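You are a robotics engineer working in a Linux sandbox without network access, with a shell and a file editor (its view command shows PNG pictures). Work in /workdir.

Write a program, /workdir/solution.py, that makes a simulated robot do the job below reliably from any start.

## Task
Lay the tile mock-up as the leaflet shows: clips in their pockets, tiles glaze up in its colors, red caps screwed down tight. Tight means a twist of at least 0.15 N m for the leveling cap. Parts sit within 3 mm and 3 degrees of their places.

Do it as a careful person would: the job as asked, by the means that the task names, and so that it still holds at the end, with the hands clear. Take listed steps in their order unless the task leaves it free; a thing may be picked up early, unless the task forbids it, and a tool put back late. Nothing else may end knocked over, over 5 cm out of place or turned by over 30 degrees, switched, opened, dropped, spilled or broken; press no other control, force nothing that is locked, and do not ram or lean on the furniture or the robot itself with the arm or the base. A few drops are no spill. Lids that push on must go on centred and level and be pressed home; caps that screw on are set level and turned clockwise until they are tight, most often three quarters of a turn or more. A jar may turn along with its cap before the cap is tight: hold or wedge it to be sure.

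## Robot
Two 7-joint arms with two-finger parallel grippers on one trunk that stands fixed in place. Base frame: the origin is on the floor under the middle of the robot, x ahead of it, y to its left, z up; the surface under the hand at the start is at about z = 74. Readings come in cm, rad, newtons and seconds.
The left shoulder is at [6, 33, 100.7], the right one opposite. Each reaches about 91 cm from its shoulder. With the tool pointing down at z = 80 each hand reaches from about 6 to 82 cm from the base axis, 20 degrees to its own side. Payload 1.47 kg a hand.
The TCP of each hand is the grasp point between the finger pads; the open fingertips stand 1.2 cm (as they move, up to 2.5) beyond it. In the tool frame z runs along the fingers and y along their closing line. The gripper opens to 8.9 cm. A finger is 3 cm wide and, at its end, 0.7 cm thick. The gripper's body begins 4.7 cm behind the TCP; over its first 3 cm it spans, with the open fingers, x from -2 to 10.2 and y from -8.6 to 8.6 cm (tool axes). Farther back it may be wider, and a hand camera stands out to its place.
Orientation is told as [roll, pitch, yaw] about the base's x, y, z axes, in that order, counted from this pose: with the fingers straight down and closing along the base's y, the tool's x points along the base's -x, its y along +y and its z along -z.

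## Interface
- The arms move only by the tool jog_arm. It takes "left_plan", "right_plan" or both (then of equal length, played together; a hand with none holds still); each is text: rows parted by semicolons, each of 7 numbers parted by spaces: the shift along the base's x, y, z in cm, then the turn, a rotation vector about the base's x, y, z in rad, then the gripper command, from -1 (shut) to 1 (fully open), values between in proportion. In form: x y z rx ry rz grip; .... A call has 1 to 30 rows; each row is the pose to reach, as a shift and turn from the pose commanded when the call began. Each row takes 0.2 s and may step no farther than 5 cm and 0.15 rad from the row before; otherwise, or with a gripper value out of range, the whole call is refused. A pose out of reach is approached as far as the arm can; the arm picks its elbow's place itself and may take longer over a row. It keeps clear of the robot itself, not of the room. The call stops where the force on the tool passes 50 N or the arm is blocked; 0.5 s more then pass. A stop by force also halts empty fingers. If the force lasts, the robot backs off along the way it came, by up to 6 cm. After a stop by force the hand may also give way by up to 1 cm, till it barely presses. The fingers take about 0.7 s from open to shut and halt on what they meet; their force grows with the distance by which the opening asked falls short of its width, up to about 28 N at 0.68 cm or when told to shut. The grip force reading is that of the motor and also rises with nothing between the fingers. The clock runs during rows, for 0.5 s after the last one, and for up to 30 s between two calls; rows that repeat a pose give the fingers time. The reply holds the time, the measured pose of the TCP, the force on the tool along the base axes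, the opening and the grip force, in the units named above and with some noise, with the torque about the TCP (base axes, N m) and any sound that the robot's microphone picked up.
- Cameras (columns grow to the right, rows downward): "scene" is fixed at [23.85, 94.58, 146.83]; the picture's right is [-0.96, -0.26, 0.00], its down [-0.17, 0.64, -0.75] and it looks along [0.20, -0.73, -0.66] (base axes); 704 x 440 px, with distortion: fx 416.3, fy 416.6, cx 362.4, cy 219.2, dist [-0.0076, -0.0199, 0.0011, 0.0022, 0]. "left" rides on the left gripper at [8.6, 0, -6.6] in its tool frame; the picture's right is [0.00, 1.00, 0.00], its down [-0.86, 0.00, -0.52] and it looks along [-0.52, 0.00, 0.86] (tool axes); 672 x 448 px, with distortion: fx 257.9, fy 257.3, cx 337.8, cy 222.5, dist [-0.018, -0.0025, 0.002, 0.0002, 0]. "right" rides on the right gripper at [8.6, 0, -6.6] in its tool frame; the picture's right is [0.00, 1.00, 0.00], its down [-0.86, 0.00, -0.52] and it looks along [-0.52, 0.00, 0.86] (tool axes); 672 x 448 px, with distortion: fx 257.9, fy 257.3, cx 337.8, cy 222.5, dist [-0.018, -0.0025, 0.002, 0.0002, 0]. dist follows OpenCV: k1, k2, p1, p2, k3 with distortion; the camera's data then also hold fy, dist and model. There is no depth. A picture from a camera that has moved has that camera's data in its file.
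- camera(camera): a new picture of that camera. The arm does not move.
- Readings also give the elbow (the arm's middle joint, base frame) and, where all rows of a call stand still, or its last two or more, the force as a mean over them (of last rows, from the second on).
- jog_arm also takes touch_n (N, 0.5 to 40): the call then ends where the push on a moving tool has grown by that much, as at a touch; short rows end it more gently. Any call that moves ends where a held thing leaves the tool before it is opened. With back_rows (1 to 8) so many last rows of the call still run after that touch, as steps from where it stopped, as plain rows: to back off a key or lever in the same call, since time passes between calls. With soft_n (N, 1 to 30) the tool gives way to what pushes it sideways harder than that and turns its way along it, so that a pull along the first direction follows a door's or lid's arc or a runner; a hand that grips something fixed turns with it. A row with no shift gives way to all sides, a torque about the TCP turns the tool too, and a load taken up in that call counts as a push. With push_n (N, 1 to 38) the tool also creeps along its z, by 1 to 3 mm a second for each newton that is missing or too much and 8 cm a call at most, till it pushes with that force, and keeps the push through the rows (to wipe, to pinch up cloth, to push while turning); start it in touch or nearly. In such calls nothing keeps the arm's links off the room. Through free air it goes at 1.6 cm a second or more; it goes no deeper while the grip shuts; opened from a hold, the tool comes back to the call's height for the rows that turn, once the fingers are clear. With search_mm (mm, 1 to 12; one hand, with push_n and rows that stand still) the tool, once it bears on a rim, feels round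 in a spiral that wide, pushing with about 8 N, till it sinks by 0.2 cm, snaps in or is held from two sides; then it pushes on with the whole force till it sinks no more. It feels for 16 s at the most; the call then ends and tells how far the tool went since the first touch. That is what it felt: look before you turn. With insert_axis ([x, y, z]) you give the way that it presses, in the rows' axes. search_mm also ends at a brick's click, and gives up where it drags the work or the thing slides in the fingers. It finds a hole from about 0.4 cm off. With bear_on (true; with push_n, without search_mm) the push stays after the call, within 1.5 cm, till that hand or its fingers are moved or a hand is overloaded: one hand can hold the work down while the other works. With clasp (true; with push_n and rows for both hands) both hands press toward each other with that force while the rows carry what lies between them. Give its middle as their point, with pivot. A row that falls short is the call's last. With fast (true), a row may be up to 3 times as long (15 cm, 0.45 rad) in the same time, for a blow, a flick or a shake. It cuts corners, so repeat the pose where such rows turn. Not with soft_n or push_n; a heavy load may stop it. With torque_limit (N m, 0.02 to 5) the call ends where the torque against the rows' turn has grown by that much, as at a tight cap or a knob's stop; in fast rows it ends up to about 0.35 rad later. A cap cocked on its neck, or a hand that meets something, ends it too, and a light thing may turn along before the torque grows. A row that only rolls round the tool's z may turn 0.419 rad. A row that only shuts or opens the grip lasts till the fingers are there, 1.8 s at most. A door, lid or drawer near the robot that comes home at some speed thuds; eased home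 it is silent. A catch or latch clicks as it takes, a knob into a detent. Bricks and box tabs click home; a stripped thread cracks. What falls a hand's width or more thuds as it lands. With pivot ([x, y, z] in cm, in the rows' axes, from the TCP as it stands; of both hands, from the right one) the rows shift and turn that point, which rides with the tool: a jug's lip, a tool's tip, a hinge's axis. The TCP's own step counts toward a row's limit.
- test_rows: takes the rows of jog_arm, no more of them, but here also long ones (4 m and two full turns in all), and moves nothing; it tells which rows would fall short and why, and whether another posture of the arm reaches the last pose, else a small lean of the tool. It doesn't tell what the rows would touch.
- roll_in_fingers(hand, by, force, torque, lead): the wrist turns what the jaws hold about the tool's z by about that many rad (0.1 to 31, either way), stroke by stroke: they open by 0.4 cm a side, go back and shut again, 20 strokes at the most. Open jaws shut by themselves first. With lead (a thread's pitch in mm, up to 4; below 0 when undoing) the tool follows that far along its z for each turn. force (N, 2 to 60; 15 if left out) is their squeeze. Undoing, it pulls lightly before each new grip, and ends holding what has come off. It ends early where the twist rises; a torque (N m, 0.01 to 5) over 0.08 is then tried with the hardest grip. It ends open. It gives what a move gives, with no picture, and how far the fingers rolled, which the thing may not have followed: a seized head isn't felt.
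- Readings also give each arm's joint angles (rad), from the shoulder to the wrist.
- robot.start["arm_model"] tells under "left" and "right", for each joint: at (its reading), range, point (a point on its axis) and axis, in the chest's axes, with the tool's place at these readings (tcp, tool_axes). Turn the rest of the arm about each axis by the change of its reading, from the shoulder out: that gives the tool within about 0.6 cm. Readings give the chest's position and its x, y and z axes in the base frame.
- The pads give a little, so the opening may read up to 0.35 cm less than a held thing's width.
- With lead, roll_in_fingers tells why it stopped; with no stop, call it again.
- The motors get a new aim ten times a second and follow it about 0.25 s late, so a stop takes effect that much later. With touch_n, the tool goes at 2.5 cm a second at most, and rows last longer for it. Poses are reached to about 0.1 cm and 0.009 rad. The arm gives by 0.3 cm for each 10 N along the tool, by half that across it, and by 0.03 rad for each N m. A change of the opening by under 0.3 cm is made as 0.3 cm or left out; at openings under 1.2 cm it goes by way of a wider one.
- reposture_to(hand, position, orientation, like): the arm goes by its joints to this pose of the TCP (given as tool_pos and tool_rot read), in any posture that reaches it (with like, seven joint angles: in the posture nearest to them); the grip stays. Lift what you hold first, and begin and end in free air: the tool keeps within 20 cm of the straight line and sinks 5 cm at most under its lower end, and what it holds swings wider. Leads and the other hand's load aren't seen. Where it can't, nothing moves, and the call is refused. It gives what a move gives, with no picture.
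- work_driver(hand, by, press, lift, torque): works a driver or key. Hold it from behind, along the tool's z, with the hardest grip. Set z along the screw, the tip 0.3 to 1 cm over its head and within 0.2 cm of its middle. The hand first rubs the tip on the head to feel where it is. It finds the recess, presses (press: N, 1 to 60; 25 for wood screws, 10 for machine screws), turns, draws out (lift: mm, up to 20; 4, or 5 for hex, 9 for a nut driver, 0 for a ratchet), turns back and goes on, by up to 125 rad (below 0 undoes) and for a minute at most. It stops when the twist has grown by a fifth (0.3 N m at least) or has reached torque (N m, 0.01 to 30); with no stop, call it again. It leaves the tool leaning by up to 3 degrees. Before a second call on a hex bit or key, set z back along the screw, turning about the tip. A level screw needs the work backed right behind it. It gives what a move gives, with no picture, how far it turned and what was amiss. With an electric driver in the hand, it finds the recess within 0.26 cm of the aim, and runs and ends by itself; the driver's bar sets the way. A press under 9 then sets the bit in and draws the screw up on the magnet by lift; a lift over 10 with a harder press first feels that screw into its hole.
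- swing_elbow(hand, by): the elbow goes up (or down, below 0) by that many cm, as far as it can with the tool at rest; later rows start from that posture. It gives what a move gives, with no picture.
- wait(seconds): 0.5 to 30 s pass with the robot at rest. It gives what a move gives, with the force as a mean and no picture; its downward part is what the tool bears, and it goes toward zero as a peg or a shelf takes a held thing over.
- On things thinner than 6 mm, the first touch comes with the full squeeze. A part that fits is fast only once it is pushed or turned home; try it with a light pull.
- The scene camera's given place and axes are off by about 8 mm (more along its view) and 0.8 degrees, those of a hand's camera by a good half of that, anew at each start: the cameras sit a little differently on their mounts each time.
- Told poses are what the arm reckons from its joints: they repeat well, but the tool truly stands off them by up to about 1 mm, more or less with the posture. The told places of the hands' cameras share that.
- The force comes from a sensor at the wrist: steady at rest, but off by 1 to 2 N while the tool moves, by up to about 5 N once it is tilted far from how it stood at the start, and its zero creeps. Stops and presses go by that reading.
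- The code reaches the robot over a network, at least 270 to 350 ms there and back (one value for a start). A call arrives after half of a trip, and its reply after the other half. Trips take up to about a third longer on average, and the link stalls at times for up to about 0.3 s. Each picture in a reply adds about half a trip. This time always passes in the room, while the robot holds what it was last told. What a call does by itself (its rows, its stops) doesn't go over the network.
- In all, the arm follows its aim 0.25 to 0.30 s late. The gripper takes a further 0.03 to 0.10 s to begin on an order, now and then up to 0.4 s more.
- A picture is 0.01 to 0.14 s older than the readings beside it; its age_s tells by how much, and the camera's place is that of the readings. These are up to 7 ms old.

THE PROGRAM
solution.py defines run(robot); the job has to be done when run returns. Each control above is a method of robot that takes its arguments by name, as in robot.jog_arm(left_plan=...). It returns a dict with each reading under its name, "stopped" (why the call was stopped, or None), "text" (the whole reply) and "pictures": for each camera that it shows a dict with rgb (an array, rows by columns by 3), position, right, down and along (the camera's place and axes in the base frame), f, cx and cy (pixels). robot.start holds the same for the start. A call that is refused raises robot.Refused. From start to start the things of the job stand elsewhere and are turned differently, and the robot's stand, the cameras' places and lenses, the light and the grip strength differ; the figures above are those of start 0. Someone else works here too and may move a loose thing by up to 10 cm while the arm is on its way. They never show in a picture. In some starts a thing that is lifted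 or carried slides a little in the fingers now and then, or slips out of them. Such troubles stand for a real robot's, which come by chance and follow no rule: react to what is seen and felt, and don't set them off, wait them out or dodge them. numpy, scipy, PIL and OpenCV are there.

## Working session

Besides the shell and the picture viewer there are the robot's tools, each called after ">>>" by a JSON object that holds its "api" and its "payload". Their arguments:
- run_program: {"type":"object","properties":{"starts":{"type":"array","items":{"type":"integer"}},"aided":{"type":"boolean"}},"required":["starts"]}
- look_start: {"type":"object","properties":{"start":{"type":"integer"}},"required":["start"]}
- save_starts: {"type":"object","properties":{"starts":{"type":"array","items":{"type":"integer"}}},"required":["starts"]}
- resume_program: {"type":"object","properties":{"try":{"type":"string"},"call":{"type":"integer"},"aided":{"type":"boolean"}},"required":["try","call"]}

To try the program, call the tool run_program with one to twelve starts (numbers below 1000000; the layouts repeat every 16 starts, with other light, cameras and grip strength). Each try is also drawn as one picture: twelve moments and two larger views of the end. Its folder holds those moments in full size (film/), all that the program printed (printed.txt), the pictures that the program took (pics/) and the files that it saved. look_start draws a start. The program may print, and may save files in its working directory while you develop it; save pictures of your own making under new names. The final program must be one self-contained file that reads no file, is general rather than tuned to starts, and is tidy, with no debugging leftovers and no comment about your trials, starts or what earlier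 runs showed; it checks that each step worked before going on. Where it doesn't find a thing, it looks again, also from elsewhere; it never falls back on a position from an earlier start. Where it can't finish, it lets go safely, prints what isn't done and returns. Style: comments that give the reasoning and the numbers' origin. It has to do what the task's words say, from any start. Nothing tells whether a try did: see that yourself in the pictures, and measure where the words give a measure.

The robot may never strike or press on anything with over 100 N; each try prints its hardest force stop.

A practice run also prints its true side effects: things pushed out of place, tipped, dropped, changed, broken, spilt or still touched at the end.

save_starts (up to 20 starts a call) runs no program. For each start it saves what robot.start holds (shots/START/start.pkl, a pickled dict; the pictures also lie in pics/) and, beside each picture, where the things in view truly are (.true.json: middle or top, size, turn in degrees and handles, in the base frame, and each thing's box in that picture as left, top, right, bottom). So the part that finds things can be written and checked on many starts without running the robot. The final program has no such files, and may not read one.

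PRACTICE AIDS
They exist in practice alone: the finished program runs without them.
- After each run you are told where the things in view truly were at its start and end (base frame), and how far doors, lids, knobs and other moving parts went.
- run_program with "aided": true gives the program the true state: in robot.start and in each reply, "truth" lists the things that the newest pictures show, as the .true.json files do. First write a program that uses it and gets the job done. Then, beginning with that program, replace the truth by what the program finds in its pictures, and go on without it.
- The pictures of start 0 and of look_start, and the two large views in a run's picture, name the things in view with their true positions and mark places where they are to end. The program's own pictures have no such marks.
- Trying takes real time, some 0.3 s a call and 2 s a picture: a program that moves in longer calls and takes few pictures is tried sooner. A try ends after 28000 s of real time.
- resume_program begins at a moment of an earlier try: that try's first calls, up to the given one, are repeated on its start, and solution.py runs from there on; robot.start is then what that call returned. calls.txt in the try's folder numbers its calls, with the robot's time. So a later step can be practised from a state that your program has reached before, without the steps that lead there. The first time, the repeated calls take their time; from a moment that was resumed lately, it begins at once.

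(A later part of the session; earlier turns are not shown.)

```bash
cd /workdir; cat src/e_plan.py
```

```text
# --------------------------------------------------------------------------------------
# Choosing how to take a part and put it down
# --------------------------------------------------------------------------------------

RELEASE = 0.8                       # the fingers open by this much to let go
ROUGH = 2.0                         # the cost of a hold that only serves to bring a part nearer
LEANS = (0, 0.12, 0.25, 0.4, 0.55, 0.7, 0.85)       # 0.55 adds about 12 cm to the reach

# Where a hand stands to take, press or leave a part, with which opening, and by how much
# that is higher than it would be with nothing in the fingers' way.
Stance = namedtuple("Stance", "cost tool opening lift")
# To carry a part to a pose.
Carry = namedtuple("Carry", "cost arm hold part target")
# To press on a spot of a tile, given in its frame, and so draw it along.
Slide = namedtuple("Slide", "arm part spot shift")


def list_holds(kind):
    """The ways to hold an upright part from above, the best first."""
    # Each: the tool's yaw on the part, the width, the height of the fingers' lowest corner
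    # over the part's underside, the shifts off its middle, and the cost.
    if kind == "clip":
        grips = [(0.0, 2 * STEM_HALF[1], 1.8, (0,), 0.0)]
        grips += [(yaw, 2 * STEM_HALF[0], 1.8, (0,), ROUGH) for yaw in (1.3, math.pi / 2, 1.84)]
    elif kind == "cap":
        grips = [(0.0, 2 * CAP_BODY, 1.0, (0,), 0.0)]
    elif TILE_HALF_LENGTH[kind] > 5:
        grips = [(0.0, 2 * TILE_HALF_WIDTH, 0.15, (0, 1, -1, 2, -2, 3.5, -3.5), 0.0)]
    else:
        grips = [(math.pi / 2, 2 * TILE_HALF_LENGTH[kind], 0.15, (0, 0.8, -0.8), 0.0),
                 (0.0, 2 * TILE_HALF_WIDTH, 0.15, (0, 1.5, -1.5), 0.2)]
    holds = []
    for (yaw, width, tip, shifts, cost), lean in product(grips, LEANS):
        tool = tool_pose((0, 0, 0), yaw, lean)
        if kind not in TILES:
            pinch = 0, 0, finger_length(width) - 0.6
            tip -= 0.9 * math.sin(lean)         # the lowest corner stands beside the part
        elif lean < 0.6:
            # The more they lean, the more the fingers take a tile with one corner only.
            pinch = -1.5 * lean / 0.7, 0, finger_length(width)
        else:
            continue
        height = tip + tool(pinch)[2] - tool((-1.5, 0, finger_length(width)))[2]
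        for shift in shifts:
            place = turn(yaw * UP) @ (shift, 0, height) - tool(pinch)
            holds.append(Hold(kind, tool.shifted(place).inverse(), width,
                              cost + 2 * lean + 0.25 * abs(shift), SYMMETRY[kind]))
    return sorted(holds, key=lambda hold: hold.cost)


HOLDS = {kind: list_holds(kind) for kind in STOCK}


def righting_holds(part):
    """Holds on the base of a toppled part, each with the lean at which to let go of it.

    The hand can lean from -0.15, where its camera nears the table, to 1.0. That turns
    the part by 66 degrees, and from under 60 it falls upright.
    """
    axes = part.pose.R
    downhill = np.cross(UP, axes[:, 2])         # a turn about this tilts it further
    if part.kind == "clip":
        side = int(abs(downhill @ axes[:, 1]) > abs(downhill @ axes[:, 0]))
        width, lines = 2 * PLATE_HALF[side], [axes[:, side] * np.sign(downhill @ axes[:, side])]
    else:
        width, lines = 2 * CAP_FLANGE, [downhill] if norm(downhill) > 0.4 else circle(1, 0, 6)
    ways = [(-1, -0.15, 1.0), (-1, 0.0, 1.0), (-1, 0.0, 0.85), (1, 1.0, -0.15), (1, 0.85, -0.15),
            (-1, 0.15, 1.0), (1, 0.7, -0.15)]
    # At the least it is laid down another way round, from which the next try can start.
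    ways += [(sign, lean, lean) for lean in (0.0, 0.4) for sign in (1, -1)]
    for (sign, first, last), line in product(ways, lines):
        tool = tool_pose((0, 0, 0), math.atan2(-sign * line[0], sign * line[1]), first)
        tool = tool.shifted(part.pose((0, 0, 0.2)) - tool((0, 0, finger_length(width) - 0.9)))
        yield Hold(part.kind, tool.inverse() * part.pose, width, ROUGH, 1), last


def cheapest(options):
    return min(filter(None, options), key=lambda option: option.cost, default=None)


def dearer(option, cost):
    return option._replace(cost=option.cost + cost)


class Planner:
    def __init__(self, bench):
        self.bench = bench
        self.failures = []          # (arm, tool pose) of the stances that haven't worked

    # ---- where a hand can stand ----

    def near(self, position, but=None, reach=14):
        """The obstacles that a hand at work there could meet."""
        bench = self.bench
        return [obstacle for obstacle in bench.low_obstacles(but) + [bench.board_obstacle()]
                if obstacle.distance(position) < reach]

    def has_room(self, arm, tool, opening):
        """Whether the arm reaches a pose and the one above it, clear of table and leaflet."""
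        if arm.spare_reach(tool) < 0 or arm.spare_reach(tool.shifted(CARRY * UP)) < 0:
            return False
        spheres = arm.spheres(tool, opening)
        return (spheres[:, 2] - spheres[:, 3]).min() > self.bench.table + 1 and clearance(
            np.r_[spheres, finger_spheres(tool, opening)], self.bench.tall_obstacles()) > 0.5

    def stance(self, arm, tool, width, opening, but, most_lift, margin):
        """The lowest Stance over a pose at which the fingers can open and shut, or None."""
        if not self.has_room(arm, tool, opening):
            return None
        spheres = np.r_[finger_spheres(tool, width), finger_spheres(tool, opening),
                        arm.spheres(tool, opening)]
        # The fingers' ends may come near a neighbour's top; the rest needs more room.
        spheres[spheres[:, 3] > 0, 3] += 0.15
        lifts = np.arange(0, most_lift + 0.01, 0.04)
        lifts = lifts[spheres[:, 2].min() + lifts > self.bench.table + 0.1]
        obstacles = self.near(tool.t, but)
        for lift in lifts:
            gap = clearance(spheres + (0, 0, lift, 0), obstacles)
            if gap > margin:
                failed = sum(other is arm and norm(pose.t - tool.t) < 2
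                             and norm(turn_vector(pose.R @ tool.R.T)) < 0.1
                             for other, pose in self.failures)
                return Stance(lift + failed + float(ramp(gap, 0.6, 0.0)), tool.shifted(lift * UP),
                              opening, lift)
        return None

    def to_take(self, arm, hold, part):
        """The best Stance to take a part with this hold, or None."""
        stances = []
        for pose in alike(part.pose, hold.turns):
            tool = pose * hold.pose.inverse()
            # Where room is short, the fingers pass a part at 3.5 mm, thrice the eye's error.
            for room, cost in ((1.6 if part.kind in TILES else 2.2, 0.0), (0.7, 0.8)):
                stance = self.stance(arm, tool, hold.width, min(FULL_OPENING, hold.width + room),
                                     part, 0.4 * part.stray, 0.12)
                if stance:
                    stances.append(dearer(stance, cost + 0.1 * abs(arm.twist(tool))))
                    break
        return cheapest(stances)

    def to_leave(self, arm, hold, target, but=None):
        """The best Stance to leave a part at a pose, or None."""
        # A finger is too thick for a joint, so beside another a tile falls the last bit.
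        most_lift = TILE_HEIGHT + 0.25 if hold.kind in TILES or hold.turns == 1 else 0.0
        # Screwing turns the tool clockwise, so it begins on the other side.
        best_twist = 1.0 if hold.kind == "cap" else 0.0
        stances = [self.stance(arm, pose * hold.pose.inverse(), hold.width, hold.width + RELEASE,
                               but, most_lift, 0.06) for pose in alike(target, hold.turns)]
        return cheapest(dearer(stance, 0.1 * abs(arm.twist(stance.tool) - best_twist))
                        for stance in stances if stance)

    def to_press(self, arm, part, spot, shift):
        """A Stance for the shut fingers on a spot of a tile, with room to draw it, or None."""
        point = part.pose(spot)
        for lean, twist in product(LEANS[:1] + LEANS[2:], (0, 0.8, -0.8, 1.6, -1.6)):
            tool = arm.twisted(point, twist, lean)
            tool = tool.shifted(point - tool((-1.5 if lean else 0, 0, finger_length(0))))
            # Tiles as high as the one that is pressed don't count as in the way.
            if self.has_room(arm, tool, 0) and all(
                    self.stance(arm, tool.shifted(k * shift + 0.5 * UP), 0, 0, part, 0, 0.3)
                    for k in np.linspace(0, 1, 2 + int(norm(shift) / 2))):
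                return Stance(lean, tool, 0.0, 0.0)
        return None

    # ---- carrying ----

    def holds_for(self, kind, target, but=None):
        """(cost, arm, hold) of the ways to bring a part into its place on the board."""
        # A cap is screwed on with the tool along its stem.
        limit = {"cap": 0, "clip": ROUGH - 0.1}.get(kind, math.inf)
        ways = [(hold.cost + stance.cost, arm, hold)
                for arm, hold in product(self.bench.arms, HOLDS[kind])
                if hold.cost <= limit and (stance := self.to_leave(arm, hold, target, but))]
        return sorted(ways, key=lambda way: way[0])

    def direct(self, parts, target, ways):
        """The best Carry of one of the parts straight into its place, or None."""
        best = None
        for (cost, arm, hold), part in product(ways, parts):
            cost += 2 * (1 - min(part.score, 0.9))
            if (best is None or cost < best.cost) and (stance := self.to_take(arm, hold, part)):
                best = cheapest([best, Carry(cost + stance.cost, arm, hold, part, target)])
        return best

    def is_on_table(self, part):
        """Whether a part lies within what is known to be table."""
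        edge = cv2.convexHull(np.float32(self.bench.table_top))
        return all(cv2.pointPolygonTest(edge, (float(x), float(y)), True) > -1
                   for x, y, _ in part.pieces()[0])

    def is_free(self, part, but, margin):
        obstacles = self.near(part.pose.t, but) + self.bench.tall_obstacles()
        return self.is_on_table(part) and clearance(part_spheres(part), obstacles) > margin

    def free_places(self, kind, near, but=None, margin=2.0):
        """Places on the table where a part could be put, as Parts, the nearest first."""
        bench = self.bench
        low, high = np.min(bench.table_top, 0), np.max(bench.table_top, 0)
        spots = np.array([(x, y, bench.table) for x in np.arange(low[0] + 2, high[0], 2.0)
                          for y in np.arange(low[1] + 2, high[1], 2.0)])
        room = min(SHAPES[kind][0][:, :2].max(0)) + margin
        for obstacle in self.near(near, but, math.inf) + bench.tall_obstacles():
            spots = spots[obstacle.distance(spots) > room]
        for spot in spots[np.argsort(norm(spots - near))]:
            for yaw in np.radians(np.arange(0, 180, 180 if kind == "cap" else 30)):
                part = Part(kind, Pose.level(*spot, yaw))
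                if self.is_free(part, but, margin):
                    yield part

    def takes(self, part, limit=math.inf):
        """For each arm the first two ways to take a part, as (cost, arm, hold)."""
        takes = []
        for arm in self.bench.arms:
            stances = ((hold, self.to_take(arm, hold, part))
                       for hold in HOLDS[part.kind] if hold.cost < limit)
            takes += islice(((hold.cost + stance.cost, arm, hold) for hold, stance in stances
                             if stance and hold.cost + stance.cost < limit), 2)
        return sorted(takes, key=lambda take: take[0])

    def relay(self, parts, toward, ways=None):
        """A Carry to a free place on the table, from where one of the ways leads on, or None."""
        onward = ways and [way for way in ways if way[0] < ways[0][0] + 0.5][:6]
        choices = [(takes, part) for part in parts if (takes := self.takes(part))]
        for takes, part in sorted(choices, key=lambda c: c[0][0][0] + 2 * (1 - c[1].score)):
            # With no way to go on by, it is only to be put out of the way.
            but, margin = (part, 2.0) if onward else (None, 3.0)
            for stop in self.free_places(part.kind, (part.pose.t + toward) / 2, but, margin):
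                if onward and all(arm.spare_reach(arm.twisted(stop.pose.t, 0)) < 2
                                  for _, arm, _ in onward):
                    continue
                for cost, arm, hold in takes:
                    if self.to_leave(arm, hold, stop.pose, part) and (not onward or any(
                            self.to_take(arm, hold, stop) for _, arm, hold in onward)):
                        return Carry(cost, arm, hold, part, stop.pose)
        return None

    def tilted_places(self, arm, hold, lean, near, but=None):
        """Poses on free places for a part that a hand lets go of at a lean."""
        places = islice(self.free_places("cap", near, but, 4.0), 150)
        # Leaning sideways, the wrist stays well bent.
        for place, twist in product(places, (1.8, -1.8)):
            pose = Pose(place.pose.t, (arm.twisted(place.pose.t, twist, lean) * hold.pose).R)
            lowest = part_spheres(Part(hold.kind, pose))[:, 2].min()
            yield pose.shifted((self.bench.table - lowest) * UP)

    def righting(self, part):
        """A Carry that lets a toppled part fall upright on a free place, or None."""
        for (hold, lean), arm in product(righting_holds(part), self.bench.arms):
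            if self.to_take(arm, hold, part):
                for target in self.tilted_places(arm, hold, lean, part.pose.t, part):
                    if self.to_leave(arm, hold, target, part):
                        return Carry(ROUGH, arm, hold, part, target)
        return None

    # ---- sliding ----

    def can_slide(self, part, shift):
        """Whether a tile would get no nearer than 6 mm, or than it is, to anything."""
        way = np.linspace(0, 1, 2 + int(norm(shift) / 0.7))[:, None, None] * np.r_[shift, 0]
        spheres = part_spheres(part)
        return all(clearance(spheres + way, [obstacle])
                   > min(0.6, clearance(spheres, [obstacle]) - 0.1)
                   for obstacle in self.near(part.pose.t, part, 30) + self.bench.tall_obstacles())

    def slide(self, parts):
        """The shortest Slide that brings a tile of these to where it can be taken, or None."""
        bench, spot = self.bench, TILE_HEIGHT * UP
        tiles = [part for part in parts if part.kind in TILES]
        for limit, length, part in product((0.9, 1.8), (2, 4, 6, 9, 12, 15, 18), tiles):
            for shift in circle(length, 0, 16):
                x, y, _ = part.pose.t + shift
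                end = Part(part.kind, Pose.level(x, y, bench.table, part.pose.yaw))
                if clearance(part_spheres(end), [bench.board_obstacle()]) < 0:
                    end.pose.t[2] = max(part.pose.t[2], bench.board.t[2] + RIB_HEIGHT)
                if self.can_slide(part, shift) and self.is_on_table(end):
                    with bench.without(part):
                        takeable = self.takes(end, limit)
                    for arm in bench.arms if takeable else ():
                        if self.to_press(arm, part, spot, shift):
                            return Slide(arm, part, spot, shift)
        return None

    def nudge(self, part, target):
        """A Slide that draws a tile into its cell by the end that is most amiss, or None."""
        if part.kind not in TILES or apart(part.kind, part.pose, target) > 2:
            return None
        home = min(alike(target, 2), key=lambda pose: abs(wrap(pose.yaw - part.pose.yaw)))
        spots = [np.array([side * (TILE_HALF_LENGTH[part.kind] - 2.5), 0, TILE_HEIGHT])
                 for side in (-1, 1)]
        spot = max(spots, key=lambda spot: norm(home(spot) - part.pose(spot)))
        shift = (home(spot) - part.pose(spot)) * (1, 1, 0)
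        # The fingers lag by some 1.5 mm as they draw.
        shift += 0.15 * unit(shift)
        return next((Slide(arm, part, spot, shift) for arm in self.bench.arms
                     if self.to_press(arm, part, spot, shift)), None)

    # ---- what to do next ----

    def fetch(self, parts, target):
        """The Carry or Slide that gets one of the parts nearer to its place, or None."""
        ways = self.holds_for(parts[0].kind, target)
        return (self.direct(parts, target, ways) or self.relay(parts, target.t, ways)
                or self.slide(parts) or self.make_room(parts))

    def make_room(self, parts):
        """A Carry that takes away a neighbour which keeps the fingers from a part, or None."""
        bench = self.bench
        for part, other in product(parts, bench.loose):
            if other not in parts and clearance(part_spheres(part), part_obstacles(other)) < 10:
                with bench.without(other):
                    helps = self.takes(part) or self.slide([part])
                if helps and (move := self.relay([other], 2 * other.pose.t - part.pose.t)):
                    return move
        return None

    def next_move(self, kind, target):
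        """Parts that have fallen come first, from the top down: they may be in the way."""
        strays = [part for part in self.bench.loose if part.stray]
        if not strays:
            return self.fetch([part for part in self.bench.loose if part.kind == kind], target)
        part = max(strays, key=lambda part: part.pose.t[2])
        if part.pose.tilt > TOPPLED and part.kind not in TILES:
            return self.righting(part) or self.make_room([part])
        if part.kind == kind and len(strays) == 1:
            return self.nudge(part, target) or self.fetch([part], target)
        return self.relay([part], part.pose.t) or self.slide([part])
```

```bash
cd /workdir; cat seg.sh; cat t_lib.py; cat t_place.py; grep -n "SABOTAGE" runs/033_start16/log.txt; awk '/SABOTAGE .*offset., 4/{f=1} f{print; if(++n>28) exit}' runs/033_start16/log.txt | cut -c1-170; grep -n "place 4\|place 6" runs/033_start16/log.txt | cut -c1-200
```

```text
#!/bin/bash
# seg.sh RUN FROM TO
awk -v a=$2 -v b=$3 '/^  #/{n=substr($1,2)+0} n>=a&&n<=b' runs/$1/log.txt | sed -E 's/ M \[[^]]*\]//; s/ el [0-9]+ q7 [-0-9.]+//; s/jog_ //; s/\{.touch_n.: 5\}/T/' | grep -v ' camera ' | cut -c1-${W:-160}
import pickle,json,time,sys,glob
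exec(open('src/a_head.py').read()+open('src/b_vision.py').read()+open('src/b_stray.py').read()+open('src/c_motion.py').read())
def load(f): return pickle.load(open(f,'rb'))
def stream(f):
    F=open(f,'rb');o=[]
    while True:
        try:o.append(pickle.load(F))
        except EOFError: return o
def toolpose(p,o): return Pose(p,Rotation.from_euler('xyz',o).as_matrix()@np.diag([-1.,1,-1]))
def fp(p): return '(%.2f %.2f %.2f y%.1f t%.1f)'%(*p.t,math.degrees(p.yaw),math.degrees(min(p.tilt,math.pi-p.tilt)))
def cams(st):
    C={}
    for s,(m,w) in st['cams'].items():
        C[s]=Camera();C[s].mount=m;C[s].wood=w;C[s].calibrated=True
    return C
def view_at(S,n,C):
    side=S[n][1]['camera'];k=n
    while side+'_tool_pos' not in S[k][2]: k-=1
    r=S[k][2]
    return View(S[n][2]['pictures'][side],C[side],toolpose(r[side+'_tool_pos'],r[side+'_tool_rot']),r[side+'_width'])
def truth(i):
    T={}
    for c in('scene','left','right'):
        for t in json.load(open(f'shots/{i}/pics/000_{c}.true.json'))['things']:
            T[(t['name'],tuple(t['centre']))]=t
    return list(T.values())
def draw(view,parts,scale=2,col=(255,0,255)):
    im=cv2.resize(np.uint8(view.rgb),None,fx=scale,fy=scale,interpolation=cv2.INTER_CUBIC)
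    for p in parts:
        e=placed(part_edges(p.kind,p.pose.local(view.pose.t)),p.pose)
        for q in view.project(e.points): cv2.circle(im,tuple(np.int32(np.round(((q+.5)*scale-.5)*4))),3,col,-1,shift=2)
    return im
def save(im,f='v/a.png'): cv2.imwrite(f,im[...,::-1])
exec(open('src/d_setup.py').read()+open('src/e_plan.py').read()+open('src/f_job.py').read()+open('src/dev.py').read().replace("open('log.txt','w')","sys.stdout"))
def bench_at(run,step,S=None):
    S=S or stream(f'runs/{run}/rec.pkl');st=load(f'runs/{run}/state{step}.pkl')
    class R: start=dict(S[0][2],arm_model=st['arm_model'])
    b=Bench(R);undump(b,st);return S,b,{a.side:a.camera for a in b.arms}
_RUNS={}
def ctx(run):
    if run not in _RUNS: _RUNS[run]=stream(f'runs/{run}/rec.pkl'),load(f'runs/{run}/ctx.pkl')
    return _RUNS[run]
def at(run,n):
    """bench, arm and view at picture n"""
    S,C=ctx(run);c=C[n];am=S[0][2].get('arm_model') or load('runs/018_start0/state0.pkl')['arm_model']
    class R: start=dict(S[0][2],arm_model=am)
    b=Bench(R);undump(b,dict(c,top=c.get('top',[])));arm=next(a for a in b.arms if a.side==c['side'])
    k=n
    while arm.side+'_tool_pos' not in S[k][2]: k-=1
    for a in b.arms: a.read(S[k][2]);a.aim=a.pose
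    arm.camera_offsets=offsets(run,arm.side)[:]
    if c['load']: arm.load=Hold(**dict(dict(turns=2,**{}),**dict(c['load'],pose=_up(c['load']['pose']))))
    return b,arm,arm.view(S[n][2])
def dots(im,px,col,scale=2,r=5):
    for q in px: cv2.circle(im,tuple(np.int32(np.round(((q+.5)*scale-.5)*4))),r,col,-1,shift=2)
def big(view,scale=2): return cv2.resize(np.uint8(view.rgb),None,fx=scale,fy=scale,interpolation=cv2.INTER_CUBIC)
def show_edges(view,e,clear,scale=2):
    im=big(view,scale);px,ac,iv,fo=trace(view,e,clear,2);p=view.project(e.points);ok=fo&(abs(((px-p)*ac).sum(1))<1)
    dots(im,p[ok],(0,255,0),scale);dots(im,p[iv&fo&~ok],(255,128,0),scale);dots(im,p[iv&~fo],(255,0,255),scale);return im

import functools
@functools.cache
def offsets(run,side):
    S,C=ctx(run);return [Pose(*c['tool']).inverse()*told_pose(S[n][2]['pictures'][side]) for n,c in C.items() if c['side']==side]
def board_pic(b,v,spread=BOARD_SPREAD):
    global fit_edges
    G={};fe=fit_edges
    def cap(view,guess,edges_from,*a):
        G['e']=edges_from;return fe(view,guess,edges_from,*a)
    fit_edges=cap;f=fit_board(v,b.board,spread,b.laid);fit_edges=fe
    print(f.share,f.count,fp(f.pose));return show_edges(v,placed(G['e'](f.pose.local(v.pose.t)),f.pose),v.clear())
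exec(open('t_lib.py').read())
_fp0=fit_part
def fit_part(sights,part,*a):
    f=_fp0(sights,part,*a);print('%s:%.2f/%.2f/%d'%(part.kind[:2],apart(part.kind,f.pose,part.pose),f.share,f.in_view),end=' ');return f
for run in sys.argv[1:]:
  S,C=ctx(run);ns=[n for n,c in C.items() if c['caller']=='look_from' and len(c['laid'])>=4]
  for k in range(0,len(ns)-2,3):
    vs=[at(run,n) for n in ns[k:k+3]];b=vs[0][0];looks=b.looks_at_board([v[2] for v in vs]);print(run,ns[k:k+3],len(looks),end=' ')
    print([STEPS.index(s) for s in b.laid if not any(o.pose.t[2]>s.pose.t[2] and overlap(s,o) for o in b.laid) and not b.is_in_place(s,looks)])
193:SABOTAGE ('offset', 4, (0.8, 0.1, 0))
527:SABOTAGE ('offset', 12, (-0.7, 0, 0))
SABOTAGE ('offset', 4, (0.8, 0.1, 0))
  #142 303s jog_ r  [53.37, 18.16, 81.94] [-0.005, -0.007, -3.13] F [-0.1, -0.4, -0.8] M [0.04, -0.04, 0.01] w 7.24 el 112 q7 0.738  
  #143 camera right 
   board (45.21 6.55 75.42 y-89.2 t0.0) [-0.05 -0.02  0.01] r[0.  0.  0.1] sh0.99 n215/218
   aimed lift0.28
  #144 304s jog_ r  [53.43, 17.42, 82.02] [-0.001, -0.005, -3.131] F [0.3, -0.9, -0.7] M [0.08, 0.0, 0.0] w 7.24 el 113 q7 0.731  
  #145 307s jog_ r {'touch_n': 5} [53.47, 17.47, 77.91] [0.002, -0.004, -3.131] F [-0.1, -0.4, -0.4] M [0.05, -0.05, 0.01] w 7.24 el 111 q7 0.731  
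  #146 308s jog_ r  [53.47, 17.47, 77.93] [0.002, -0.002, -3.131] F [-0.1, -0.7, 0.1] M [0.1, -0.04, 0.01] w 8.07 el 111 q7 0.731  
  #147 310s jog_ r  [53.47, 17.4, 81.52] [0.003, -0.004, -3.131] F [-0.4, -0.8, -0.1] M [0.1, -0.08, 0.01] w 8.07 el 113 q7 0.737  
  #148 camera right 
   board (45.20 6.54 75.43 y-89.2 t0.0) [ 0.01 -0.01  0.02] r[0. 0. 0.] sh0.88 n234/266
   place 4 yellow [-0.1  -0.13 -0.04] r[ 1.1 -2.2 -0.6] ap0.30 sh0.73 n54/74
STEP 5 orange [11.625  8.25   0.   ] call 148 cpu 24
MOVE CARRY c1.49 left orange w7.2 lean0.00 c0.00 or(29.10 -16.36 74.00 y36.2 t0.0) s0.93; -> (53.61 -4.97 75.40 y-89.2 t0.0)
  #149 315s jog_ r  [35.98, -42.11, 98.08] [-0.002, -0.005, 2.044] F [-0.3, -0.4, 0.1] M [0.03, -0.07, 0.01] w 8.07 el 127 q7 1.126  
  #150 320s jog_ l  [29.11, -16.43, 81.24] [0.0, 0.0, 2.21] F [0.5, -0.4, -0.1] M [0.04, 0.09, -0.01] w 8.87 el 125 q7 0.143  
  #151 camera left 
   seen or(28.80 -16.54 74.00 y35.6 t0.0) s0.60; op8.8 lift0.00 c0.02
  #152 324s jog_ l {'touch_n': 5} [28.73, -16.54, 75.92] [0.0, 0.002, 2.201] F [0.1, -0.2, 0.3] M [0.02, 0.01, 0.0] w 8.87 el 123 q7 0.134  
  #153 326s jog_ l  [28.75, -16.55, 75.95] [0.0, 0.004, 2.201] F [0.1, 0.1, 0.3] M [-0.02, 0.02, -0.01] w 7.24 el 123 q7 0.134  
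  #154 camera left 
  #155 328s jog_ l  [28.7, -16.52, 82.01] [0.0, 0.004, 2.201] F [0.3, -0.5, -0.3] M [0.05, 0.04, 0.0] w 7.24 el 125 q7 0.154  
  #156 330s jog_ l  [53.47, -5.06, 81.93] [0.0, 0.005, -3.128] F [-0.4, -0.5, -0.8] M [0.05, -0.04, 0.01] w 7.24 el 121 q7 0.515  
  #157 camera left 
   board (45.22 6.48 75.39 y-89.4 t0.0) [ 0.05  0.02 -0.01] r[ 0.   0.  -0.2] sh0.92 n208/225
   aimed lift0.32
  #158 332s jog_ l  [53.75, -5.01, 81.94] [0.0, 0.007, -3.128] F [0.0, -0.6, -0.9] M [0.07, 0.01, -0.01] w 7.24 el 121 q7 0.511  
  #159 334s jog_ l {'touch_n': 5} [53.81, -5.06, 78.62] [-0.002, 0.007, -3.128] F [0.3, -0.3, -0.8] M [0.04, 0.06, -0.01] w 7.24 el 120 q7 0.501  
  #160 336s jog_ l {'touch_n': 5} [53.52, -5.1, 77.65] [0.0, 0.007, -3.128] F [0.2, -0.3, -0.3] M [0.03, 0.04, 0.0] w 7.24 el 119 q7 0.501  
204:   place 4 yellow [-0.1  -0.13 -0.04] r[ 1.1 -2.2 -0.6] ap0.30 sh0.73 n54/74
281:   place 4 yellow [0.28 0.07 0.21] r[-0.5  2.5  0.2] ap0.52 sh0.76 n123/161
310:   place 6 white [-0.03  0.12  0.72] r[ 0.4  5.3 -0.6] ap1.43 sh1.00 n117/117
322:   place 6 white [-0.06  0.12  0.69] r[ 0.4  5.4 -0.6] ap1.43 sh0.99 n355/357
344:   place 6 white [-0.14 -0.15  0.69] r[0.4 5.5 0.3] ap1.44 sh1.00 n352/353
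366:   place 6 white [-0.02  0.08  0.68] r[ 0.5  5.4 -1.2] ap1.43 sh1.00 n357/357
386:   place 6 white [ 0.09 -0.07 -0.04] r[ 0.1  0.1 -0.1] ap0.14 sh1.00 n351/351
389:   place 4 yellow [0.5  0.06 0.15] r[-1.4 -3.5  0.2] ap0.67 sh0.90 n146/162
391:   place 6 white [ 0.09 -0.07 -0.04] r[ 0.1  0.1 -0.1] ap0.14 sh1.00 n351/351
572:   place 4 yellow [0.49 0.17 0.18] r[ 2.  -3.8  2.6] ap0.76 sh0.96 n161/168
574:   place 6 white [ 0.12 -0.04  0.02] r[-0.4  0.4  0.1] ap0.18 sh0.99 n220/222
658:   place 4 yellow [0.35 0.2  0.09] r[ 1.3 -3.6  2.9] ap0.65 sh0.89 n166/186
660:   place 6 white [ 0.09 -0.03  0.01] r[ 0.1  0.1 -0. ] ap0.11 sh1.00 n346/346
791:   place 4 yellow [0.49 0.14 0.28] r[-1.2 -4.2  2.8] ap0.91 sh0.90 n168/187
```

```bash
cd /workdir; cat src/x_job.py; for d in runs/033_* runs/025_*; do awk -v d=$d '/^  #/{n=$1} /^   place/{ap=0;sh=0;for(i=1;i<=NF;i++){if($i~/^ap/)ap=substr($i,3)+0; if($i~/^sh/)sh=substr($i,3)+0}; if(ap>0.26||sh<0.66) print d,n,$0}' $d/log.txt; done | sed 's/runs\///' | cut -c1-120
```

```text
def _wrap(cls,name,after=None,before=None):
    f=getattr(cls,name)
    def g(*a,**k):
        if before: before(*a,**k)
        r=f(*a,**k)
        if after: after(r,*a,**k)
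        return r
    setattr(cls,name,g)
def _rel(a,b):
    d=a.inverse()*b;return '%s r%s'%(d.t.round(2),np.degrees(turn_vector(d.R)).round(1))
def _fh(h):
    t=h.pose.inverse();return '%s w%.1f lean%.2f c%.2f'%(h.kind,h.width,lean_of(t),h.cost)
import sys as _sys
_fe=fit_edges
def fit_edges(sights,guess,edges_from,spread,reaches=(6,3,2)):
    f=_fe(sights,guess,edges_from,spread,reaches)
    a,b=_sys._getframe(1),_sys._getframe(2)
    s='sh%.2f n%d/%d'%(f.share,f.count,f.in_view)
    if a.f_code.co_name=='follow_load':
        arm=a.f_locals['arm'];sl=arm.pose.inverse()*f.pose
        log('   load',arm.load.kind,'fresh'*a.f_locals['fresh'],_rel(arm.pose,f.pose),'ch%.2f'%apart(arm.load.kind,sl*arm.load.pose,arm.load.pose),s,_true(arm))
    elif b.f_code.co_name=='refit_board': log('   board',fp(f.pose),_rel(guess,f.pose),s)
    elif b.f_code.co_name=='spot_board': log('   SPOT',fp(f.pose),s)
    elif b.f_code.co_name=='is_in_place':
        st=b.f_locals['step'];log('   place',STEPS.index(st),st.kind,_rel(guess,f.pose),'ap%.2f'%apart(st.kind,f.pose,guess),s)
    return f
def _true(arm):
    T=[t for t in arm.robot.truth or [] if 'board' not in t['name']]
    if not T: return ''
    p=arm.pose*arm.load.pose;c=p((0,0,max(q[:,2].max() for q in SHAPES[arm.load.kind])/2));t=min(T,key=lambda t:norm(t['centre']-c))
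    return 'TRUE %s tilt%s'%(((t['centre']-c)@arm.pose.R).round(2),t.get('tilt'))
_si=Setback.__init__
def _sinit(s,*a): Exception.__init__(s,*a);log('SETBACK',type(s).__name__,*a,'in',' '.join(f.name for f in _tb.extract_stack()[-7:-1] if f.name not in('g','__init__','attempt','advance')))
Setback.__init__=_sinit
def _fm(m):
    if m is None: return 'None'
    if isinstance(m,Slide): return 'SLIDE %s %s spot%s shift%s'%(m.arm.side,fparts([m.part]),m.spot.round(1),m.shift.round(1))
    return 'CARRY c%.2f %s %s %s -> %s'%(m.cost,m.arm.side,_fh(m.hold),fparts([m.part]),fp(m.target))
_wrap(Planner,'next_move',after=lambda r,*a:log('MOVE',_fm(r)))
_wrap(Handler,'approach',after=lambda r,*a:log('   seen',fparts([r[0]]),'op%.1f lift%.2f c%.2f'%(r[1].opening,r[1].lift,r[1].cost)))
_wrap(Handler,'aim_at',after=lambda r,*a:log('   aimed lift%.2f'%r.lift))
_wrap(Handler,'put_down',before=lambda s,arm,pose:log('PUT',fp(pose)))
_wrap(Handler,'load_offset',after=lambda r,*a:log('   offset',r.round(2)))
_wrap(Bench,'look_over',before=lambda s,place,step=None,kind=None:log('LOOKOVER',place.round(1),kind),after=lambda r,s,*a,**k:log('   laid',[STEPS.index(p) for p in s.laid],'loose',fparts(s.loose)))
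_wrap(Bench,'hunt',after=lambda r,s,kind,*a:log('HUNT',kind,r and fparts(s.loose[-1:])))
_wrap(Bench,'set_up',after=lambda r,s:log('SETUP',fp(s.board),fparts(s.loose),s.missing()))
_SEEN=[None]
def _adv(job,step):
    b=job.bench
    if step is not _SEEN[0] and step is not None:
        _SEEN[0]=step
        log('STEP',STEPS.index(step),step.kind,step.pose.t,'call',b.robot.n,'cpu %.0f'%_time.process_time());_pk.dump(dump(b),open('state%d.pkl'%STEPS.index(step),'wb'))
_wrap(Job,'advance',before=_adv)
_run=run
def run(robot):
    if 'STATE' in globals():
        robot.start=dict(robot.start,arm_model=STATE['arm_model'])
        Bench.set_up=lambda b:(undump(b,STATE),globals().get('experiment',lambda j:0)(_sys._getframe(1).f_locals['self']))
    robot=Rec(robot)
    try: _run(robot)
    except Exception as e: log(_tb.format_exc());print('CRASH',e)
    log('END call',robot.n,'cpu %.0f'%_time.process_time())
033_start14 #68    place 1 clip [-0.03 -0.32  0.2 ] r[-0.8 -0.6  1.1] ap0.41 sh0.85 n17/20
033_start14 #75    place 1 clip [ 0.03 -0.33  0.27] r[-8.1  0.4  1.6] ap0.63 sh1.00 n98/98
033_start14 #117    place 2 clip [0. 0. 0.] r[0. 0. 0.] ap0.00 sh0.00 n0/0
033_start14 #204    place 0 clip [0. 0. 0.] r[0. 0. 0.] ap0.00 sh0.00 n0/0
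033_start14 #219    place 2 clip [0. 0. 0.] r[0. 0. 0.] ap0.00 sh0.00 n0/0
033_start14 #251    place 0 clip [0. 0. 0.] r[0. 0. 0.] ap0.00 sh0.00 n0/0
033_start14 #442    place 0 clip [0. 0. 0.] r[0. 0. 0.] ap0.00 sh0.00 n0/0
033_start14 #458    place 2 clip [0. 0. 0.] r[0. 0. 0.] ap0.00 sh0.00 n0/0
033_start14 #489    place 0 clip [0. 0. 0.] r[0. 0. 0.] ap0.00 sh0.00 n3/3
033_start14 #557    place 0 clip [0. 0. 0.] r[0. 0. 0.] ap0.00 sh0.00 n3/3
033_start14 #570    place 2 clip [0. 0. 0.] r[0. 0. 0.] ap0.00 sh0.00 n0/0
033_start14 #601    place 0 clip [0. 0. 0.] r[0. 0. 0.] ap0.00 sh0.00 n2/2
033_start14 #668    place 0 clip [0. 0. 0.] r[0. 0. 0.] ap0.00 sh0.00 n2/2
033_start14 #681    place 2 clip [0. 0. 0.] r[0. 0. 0.] ap0.00 sh0.00 n0/0
033_start14 #712    place 0 clip [0. 0. 0.] r[0. 0. 0.] ap0.00 sh0.00 n1/1
033_start14 #780    place 0 clip [0. 0. 0.] r[0. 0. 0.] ap0.00 sh0.00 n3/3
033_start14 #795    place 2 clip [0. 0. 0.] r[0. 0. 0.] ap0.00 sh0.00 n0/0
033_start14 #827    place 0 clip [0. 0. 0.] r[0. 0. 0.] ap0.00 sh0.00 n2/2
033_start14 #894    place 0 clip [0. 0. 0.] r[0. 0. 0.] ap0.00 sh0.00 n3/3
033_start14 #907    place 2 clip [0. 0. 0.] r[0. 0. 0.] ap0.00 sh0.00 n0/0
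033_start14 #938    place 0 clip [0. 0. 0.] r[0. 0. 0.] ap0.00 sh0.00 n3/3
033_start14 #1006    place 0 clip [0. 0. 0.] r[0. 0. 0.] ap0.00 sh0.00 n3/3
033_start14 #1021    place 2 clip [0. 0. 0.] r[0. 0. 0.] ap0.00 sh0.00 n0/0
033_start14 #1053    place 0 clip [0. 0. 0.] r[0. 0. 0.] ap0.00 sh0.00 n1/1
033_start14 #1120    place 0 clip [0. 0. 0.] r[0. 0. 0.] ap0.00 sh0.00 n3/3
033_start14 #1133    place 2 clip [0. 0. 0.] r[0. 0. 0.] ap0.00 sh0.00 n0/0
033_start14 #1164    place 0 clip [0. 0. 0.] r[0. 0. 0.] ap0.00 sh0.00 n2/2
033_start14 #1232    place 0 clip [0. 0. 0.] r[0. 0. 0.] ap0.00 sh0.00 n3/3
033_start14 #1248    place 2 clip [0. 0. 0.] r[0. 0. 0.] ap0.00 sh0.00 n0/0
033_start15 #196    place 6 white [0.04 0.26 0.22] r[ 3.1 -0.5  2.1] ap0.69 sh0.98 n113/115
033_start15 #202    place 6 white [0.01 0.29 0.2 ] r[ 3.5 -0.   2. ] ap0.65 sh0.99 n351/355
033_start15 #228    place 7 white [ 0.05 -0.06  0.22] r[-6.5  0.  -0.1] ap0.51 sh0.93 n112/120
033_start15 #263    place 9 orange [-0.11  0.15  0.05] r[ 0.3  0.9 -0.2] ap0.23 sh0.49 n43/88
033_start16 #148    place 4 yellow [-0.1  -0.13 -0.04] r[ 1.1 -2.2 -0.6] ap0.30 sh0.73 n54/74
033_start16 #198    place 4 yellow [0.28 0.07 0.21] r[-0.5  2.5  0.2] ap0.52 sh0.76 n123/161
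033_start16 #216    place 6 white [-0.03  0.12  0.72] r[ 0.4  5.3 -0.6] ap1.43 sh1.00 n117/117
033_start16 #222    place 6 white [-0.06  0.12  0.69] r[ 0.4  5.4 -0.6] ap1.43 sh0.99 n355/357
033_start16 #233    place 6 white [-0.14 -0.15  0.69] r[0.4 5.5 0.3] ap1.44 sh1.00 n352/353
033_start16 #244    place 6 white [-0.02  0.08  0.68] r[ 0.5  5.4 -1.2] ap1.43 sh1.00 n357/357
033_start16 #253    place 4 yellow [0.5  0.06 0.15] r[-1.4 -3.5  0.2] ap0.67 sh0.90 n146/162
033_start16 #345    place 12 teal [0.14 0.01 0.17] r[-0.4  1.2 -0.2] ap0.38 sh0.70 n97/114
033_start16 #351    place 12 teal [-0.01  0.02  0.11] r[ 1.5  1.3 -0.1] ap0.34 sh0.53 n257/352
033_start16 #361    place 4 yellow [0.49 0.17 0.18] r[ 2.  -3.8  2.6] ap0.76 sh0.96 n161/168
033_start16 #361    place 5 orange [-0.02 -0.05 -0.03] r[3.  1.6 1.5] ap0.29 sh1.00 n42/42
033_start16 #405    place 4 yellow [0.35 0.2  0.09] r[ 1.3 -3.6  2.9] ap0.65 sh0.89 n166/186
033_start16 #484    place 4 yellow [0.49 0.14 0.28] r[-1.2 -4.2  2.8] ap0.91 sh0.90 n168/187
033_start17 #227    place 7 white [ 0.05 -0.01 -0.35] r[ 1.9  5.  -0.8] ap1.09 sh0.46 n163/356
033_start17 #340    place 13 white [ 0.34 -0.17 -0.05] r[4.  0.7 0. ] ap0.52 sh0.50 n107/214
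033_start17 #340    place 10 yellow [ 0.08 -0.22  0.04] r[ 1.9 -0.8 -0.5] ap0.35 sh0.92 n92/100
033_start2 #204    place 6 white [0.31 0.46 0.9 ] r[ 4.3 -4.5  0.3] ap1.77 sh0.86 n102/119
033_start2 #210    place 6 white [0.05 0.56 0.23] r[4.  0.1 1.2] ap0.81 sh1.00 n364/365
033_start2 #311    place 9 orange [-0.22 -0.    0.07] r[ 1.3 -1.   1.6] ap0.37 sh1.00 n24/24
033_start2 #397    place 9 orange [ 0.01 -0.09  0.1 ] r[-3.  -0.5  0.4] ap0.27 sh0.90 n154/171
033_start2 #501    place 11 teal [0. 0. 0.] r[0. 0. 0.] ap0.00 sh0.00 n0/0
033_start2 #507    place 4 yellow [0. 0. 0.] r[0. 0. 0.] ap0.00 sh0.00 n0/0
033_start2 #507    place 14 cap [-0.18  0.12 -0.16] r[-0.6 -1.2  0. ] ap0.32 sh0.82 n64/78
033_start2 #514    place 10 yellow [-0.08 -0.04 -0.03] r[2.2 1.2 1.9] ap0.28 sh1.00 n34/34
033_start2 #514    place 15 cap [0. 0. 0.] r[0. 0. 0.] ap0.00 sh0.00 n0/0
033_start2 #520    place 4 yellow [0. 0. 0.] r[0. 0. 0.] ap0.00 sh0.00 n0/0
033_start2 #520    place 16 cap [ 0.22 -0.02 -0.08] r[-0.5  0.8 -0. ] ap0.27 sh0.90 n94/105
033_start2 #539    place 11 teal [0. 0. 0.] r[0. 0. 0.] ap0.00 sh0.00 n0/0
033_start2 #539    place 13 white [-0.07 -0.15 -0.09] r[-1.   0.1  0.6] ap0.27 sh0.87 n94/108
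033_start2 #539    place 14 cap [0. 0. 0.] r[0. 0. 0.] ap0.00 sh0.00 n0/0
033_start2 #569    place 11 teal [0. 0. 0.] r[0. 0. 0.] ap0.00 sh0.00 n0/0
033_start2 #569    place 15 cap [0. 0. 0.] r[0. 0. 0.] ap0.00 sh0.00 n0/0
033_start27 #122    place 4 yellow [0. 0. 0.] r[0. 0. 0.] ap0.00 sh0.00 n0/0
033_start27 #122    place 0 clip [0. 0. 0.] r[0. 0. 0.] ap0.00 sh0.00 n0/0
033_start27 #122    place 3 clip [0. 0. 0.] r[0. 0. 0.] ap0.00 sh0.00 n0/0
033_start27 #229    place 10 yellow [-0.06  0.08  0.16] r[ 0.3  1.4 -0.3] ap0.28 sh1.00 n74/74
033_start28 #76    place 0 clip [ 0.02 -0.32  0.21] r[-6.5 -1.4 -0.9] ap0.55 sh1.00 n34/34
033_start28 #82    place 0 clip [ 0.06 -0.3   0.22] r[-7.5  0.5 -0.4] ap0.53 sh1.00 n85/85
033_start28 #224    place 7 white [-0.    0.07 -0.09] r[-1.6  0.1 -0.2] ap0.20 sh0.27 n27/54
033_start28 #224    place 4 yellow [ 0.08 -0.31 -0.26] r[-3.2  0.4 -0.3] ap0.55 sh0.91 n116/127
033_start28 #329    place 5 orange [0. 0. 0.] r[0. 0. 0.] ap0.00 sh0.00 n0/0
033_start28 #329    place 10 yellow [-0.15 -0.05  0.17] r[-1.3  0.4  0.9] ap0.29 sh0.95 n138/146
033_start29 #146    place 4 yellow [0.05 0.03 0.14] r[ 0.2 -1.9 -0.3] ap0.28 sh0.99 n73/74
033_start3 #119    place 1 clip [ 0.    0.21 -0.04] r[-0.1  0.   0.3] ap0.23 sh0.10 n9/87
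033_start3 #184    place 4 yellow [-0.13  0.01  0.27] r[-0.  -2.7  0.2] ap0.48 sh0.70 n54/74
033_start3 #190    place 4 yellow [-0.09 -0.   -0.  ] r[-0.6 -5.6  0.5] ap0.44 sh0.48 n137/222
033_start3 #328    place 12 teal [ 0.23 -0.07  0.04] r[-0.8  0.6  0.2] ap0.30 sh0.70 n99/116
033_start3 #334    place 12 teal [ 0.05 -0.11  0.3 ] r[-3.8  0.7  0.3] ap0.57 sh0.37 n263/356
033_start3 #344    place 12 teal [-0.02  0.01  0.27] r[-5.5  1.4  0.3] ap0.70 sh0.71 n253/355
033_start3 #353    place 12 teal [-0.03  0.    0.31] r[-5.6  1.4  0.3] ap0.75 sh0.70 n259/355
033_start3 #364    place 4 yellow [ 0.12  0.15 -0.17] r[ 2.1 -0.6 -0.6] ap0.37 sh0.93 n100/107
033_start3 #385    place 9 orange [ 0.08 -0.09  0.19] r[-1.6  2.1  0.2] ap0.42 sh0.91 n126/138
033_start4 #238    place 7 white [ 0.07 -0.09 -0.51] r[ 0.6  3.4 -0. ] ap0.99 sh0.51 n184/360
033_start5 #142    place 5 orange [ 0.04 -0.21 -0.09] r[2.  0.8 0.2] ap0.33 sh0.93 n64/69
033_start5 #148    place 2 clip [0. 0. 0.] r[0. 0. 0.] ap0.00 sh0.00 n0/0
033_start5 #162    place 6 white [0.1  0.19 0.15] r[ 5.1 -0.2  0.1] ap0.45 sh0.55 n64/117
033_start5 #168    place 6 white [0.07 0.6  0.2 ] r[4.6 0.2 0.9] ap0.80 sh0.92 n336/365
033_start5 #219    place 7 white [0. 0. 0.] r[0. 0. 0.] ap0.00 sh0.00 n0/0
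033_start6 #98    place 1 clip [0. 0. 0.] r[0. 0. 0.] ap0.00 sh0.00 n0/0
033_start6 #138    place 4 yellow [-0.11  0.    0.11] r[-0.7 -3.7  0.2] ap0.41 sh0.70 n55/74
033_start6 #144    place 4 yellow [-0.06 -0.02  0.04] r[ 0.3 -5.3  0.4] ap0.43 sh0.58 n157/222
033_start6 #286    place 12 teal [-0.03 -0.04  0.17] r[0.8 0.9 0.4] ap0.35 sh0.70 n102/118
033_start6 #292    place 12 teal [ 0.06 -0.1   0.34] r[-3.2  0.2  0.3] ap0.53 sh0.40 n260/355
025_start18 #280    place 10 yellow [0. 0. 0.] r[0. 0. 0.] ap0.00 sh0.00 n4/32
025_start18 #280    place 3 clip [0. 0. 0.] r[0. 0. 0.] ap0.00 sh0.00 n0/0
025_start18 #280    place 6 white [0. 0. 0.] r[0. 0. 0.] ap0.00 sh0.00 n0/0
025_start18 #280    place 8 teal [-0.14 -0.16 -0.15] r[ 1.6 -0.   0.5] ap0.36 sh1.00 n105/105
025_start18 #411    place 4 yellow [0. 0. 0.] r[0. 0. 0.] ap0.00 sh0.00 n0/0
025_start18 #411    place 16 cap [0. 0. 0.] r[0. 0. 0.] ap0.00 sh0.00 n0/0
025_start18 #433    place 4 yellow [ 0.16 -0.08  0.11] r[ 0.4 -0.8 -0.3] ap0.28 sh0.94 n183/195
025_start20 #125    place 2 clip [0. 0. 0.] r[0. 0. 0.] ap0.00 sh0.00 n0/0
025_start20 #163    place 3 clip [ 0.03 -0.16 -0.22] r[1.6 5.4 1.5] ap0.44 sh0.43 n19/44
025_start20 #163    place 0 clip [0. 0. 0.] r[0. 0. 0.] ap0.00 sh0.00 n0/0
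025_start20 #163    place 1 clip [0. 0. 0.] r[0. 0. 0.] ap0.00 sh0.00 n0/0
025_start20 #219    place 5 orange [ 0.01  0.07 -0.05] r[-2.6  0.9  0.8] ap0.27 sh0.97 n67/69
025_start22 #284    place 9 orange [ 0.11 -0.05  0.15] r[-0.4  0.4  1. ] ap0.27 sh0.95 n125/132
025_start24 #284    place 13 white [-0.28 -0.19 -0.04] r[-7.6  2.3  1. ] ap0.76 sh0.45 n137/303
025_start26 #285    place 9 orange [0.16 0.13 0.05] r[ 1.2 -1.6  0.4] ap0.29 sh0.94 n141/150
025_start26 #309    place 5 orange [0. 0. 0.] r[0. 0. 0.] ap0.00 sh0.00 n0/0
025_start26 #309    place 8 teal [ 0.03 -0.02 -0.04] r[-1.7 -0.7 -1.3] ap0.28 sh0.92 n35/38
025_start26 #309    place 11 teal [0. 0. 0.] r[0. 0. 0.] ap0.00 sh0.00 n0/0
025_start27 #137    place 5 orange [ 0.01 -0.14 -0.09] r[1.9 0.  0.4] ap0.27 sh0.84 n58/69
025_start27 #213    place 10 yellow [-0.14  0.04  0.17] r[-0.3  1.3  0.1] ap0.30 sh1.00 n74/74
025_start27 #220    place 4 yellow [0. 0. 0.] r[0. 0. 0.] ap0.00 sh0.00 n0/0
025_start27 #220    place 9 orange [0. 0. 0.] r[0. 0. 0.] ap0.00 sh0.00 n0/0
025_start27 #285    place 9 orange [0.09 0.05 0.12] r[-0.1  2.   0.9] ap0.30 sh0.98 n132/135
025_start28 #234    place 7 white [0. 0. 0.] r[0. 0. 0.] ap0.00 sh0.00 n0/0
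025_start28 #248    place 7 white [-0.1  -0.    0.11] r[-0.6  1.   0.2] ap0.28 sh1.00 n116/116
025_start28 #264    place 8 teal [-0.1   0.04 -0.48] r[ 5.8 -2.2  0.8] ap1.05 sh0.54 n190/355
025_start28 #348    place 6 white [0. 0. 0.] r[0. 0. 0.] ap0.00 sh0.00 n0/0
025_start28 #348    place 10 yellow [ 0.01  0.1  -0.1 ] r[-1.  -0.4  1.8] ap0.27 sh1.00 n21/21
025_start28 #384    place 5 orange [0. 0. 0.] r[0. 0. 0.] ap0.00 sh0.00 n0/0
025_start28 #490    place 4 yellow [-0.02  0.16 -0.18] r[-0.6 -0.  -0.4] ap0.28 sh0.99 n73/74
025_start7 #236    place 10 yellow [0. 0. 0.] r[0. 0. 0.] ap0.00 sh0.00 n0/0
025_start7 #236    place 3 clip [0. 0. 0.] r[0. 0. 0.] ap0.00 sh0.00 n0/0
025_start7 #236    place 7 white [-0.33 -0.04 -0.  ] r[ 0.7  0.7 -1. ] ap0.43 sh0.58 n212/241
025_start7 #236    place 8 teal [0. 0. 0.] r[0. 0. 0.] ap0.00 sh0.00 n0/0
```

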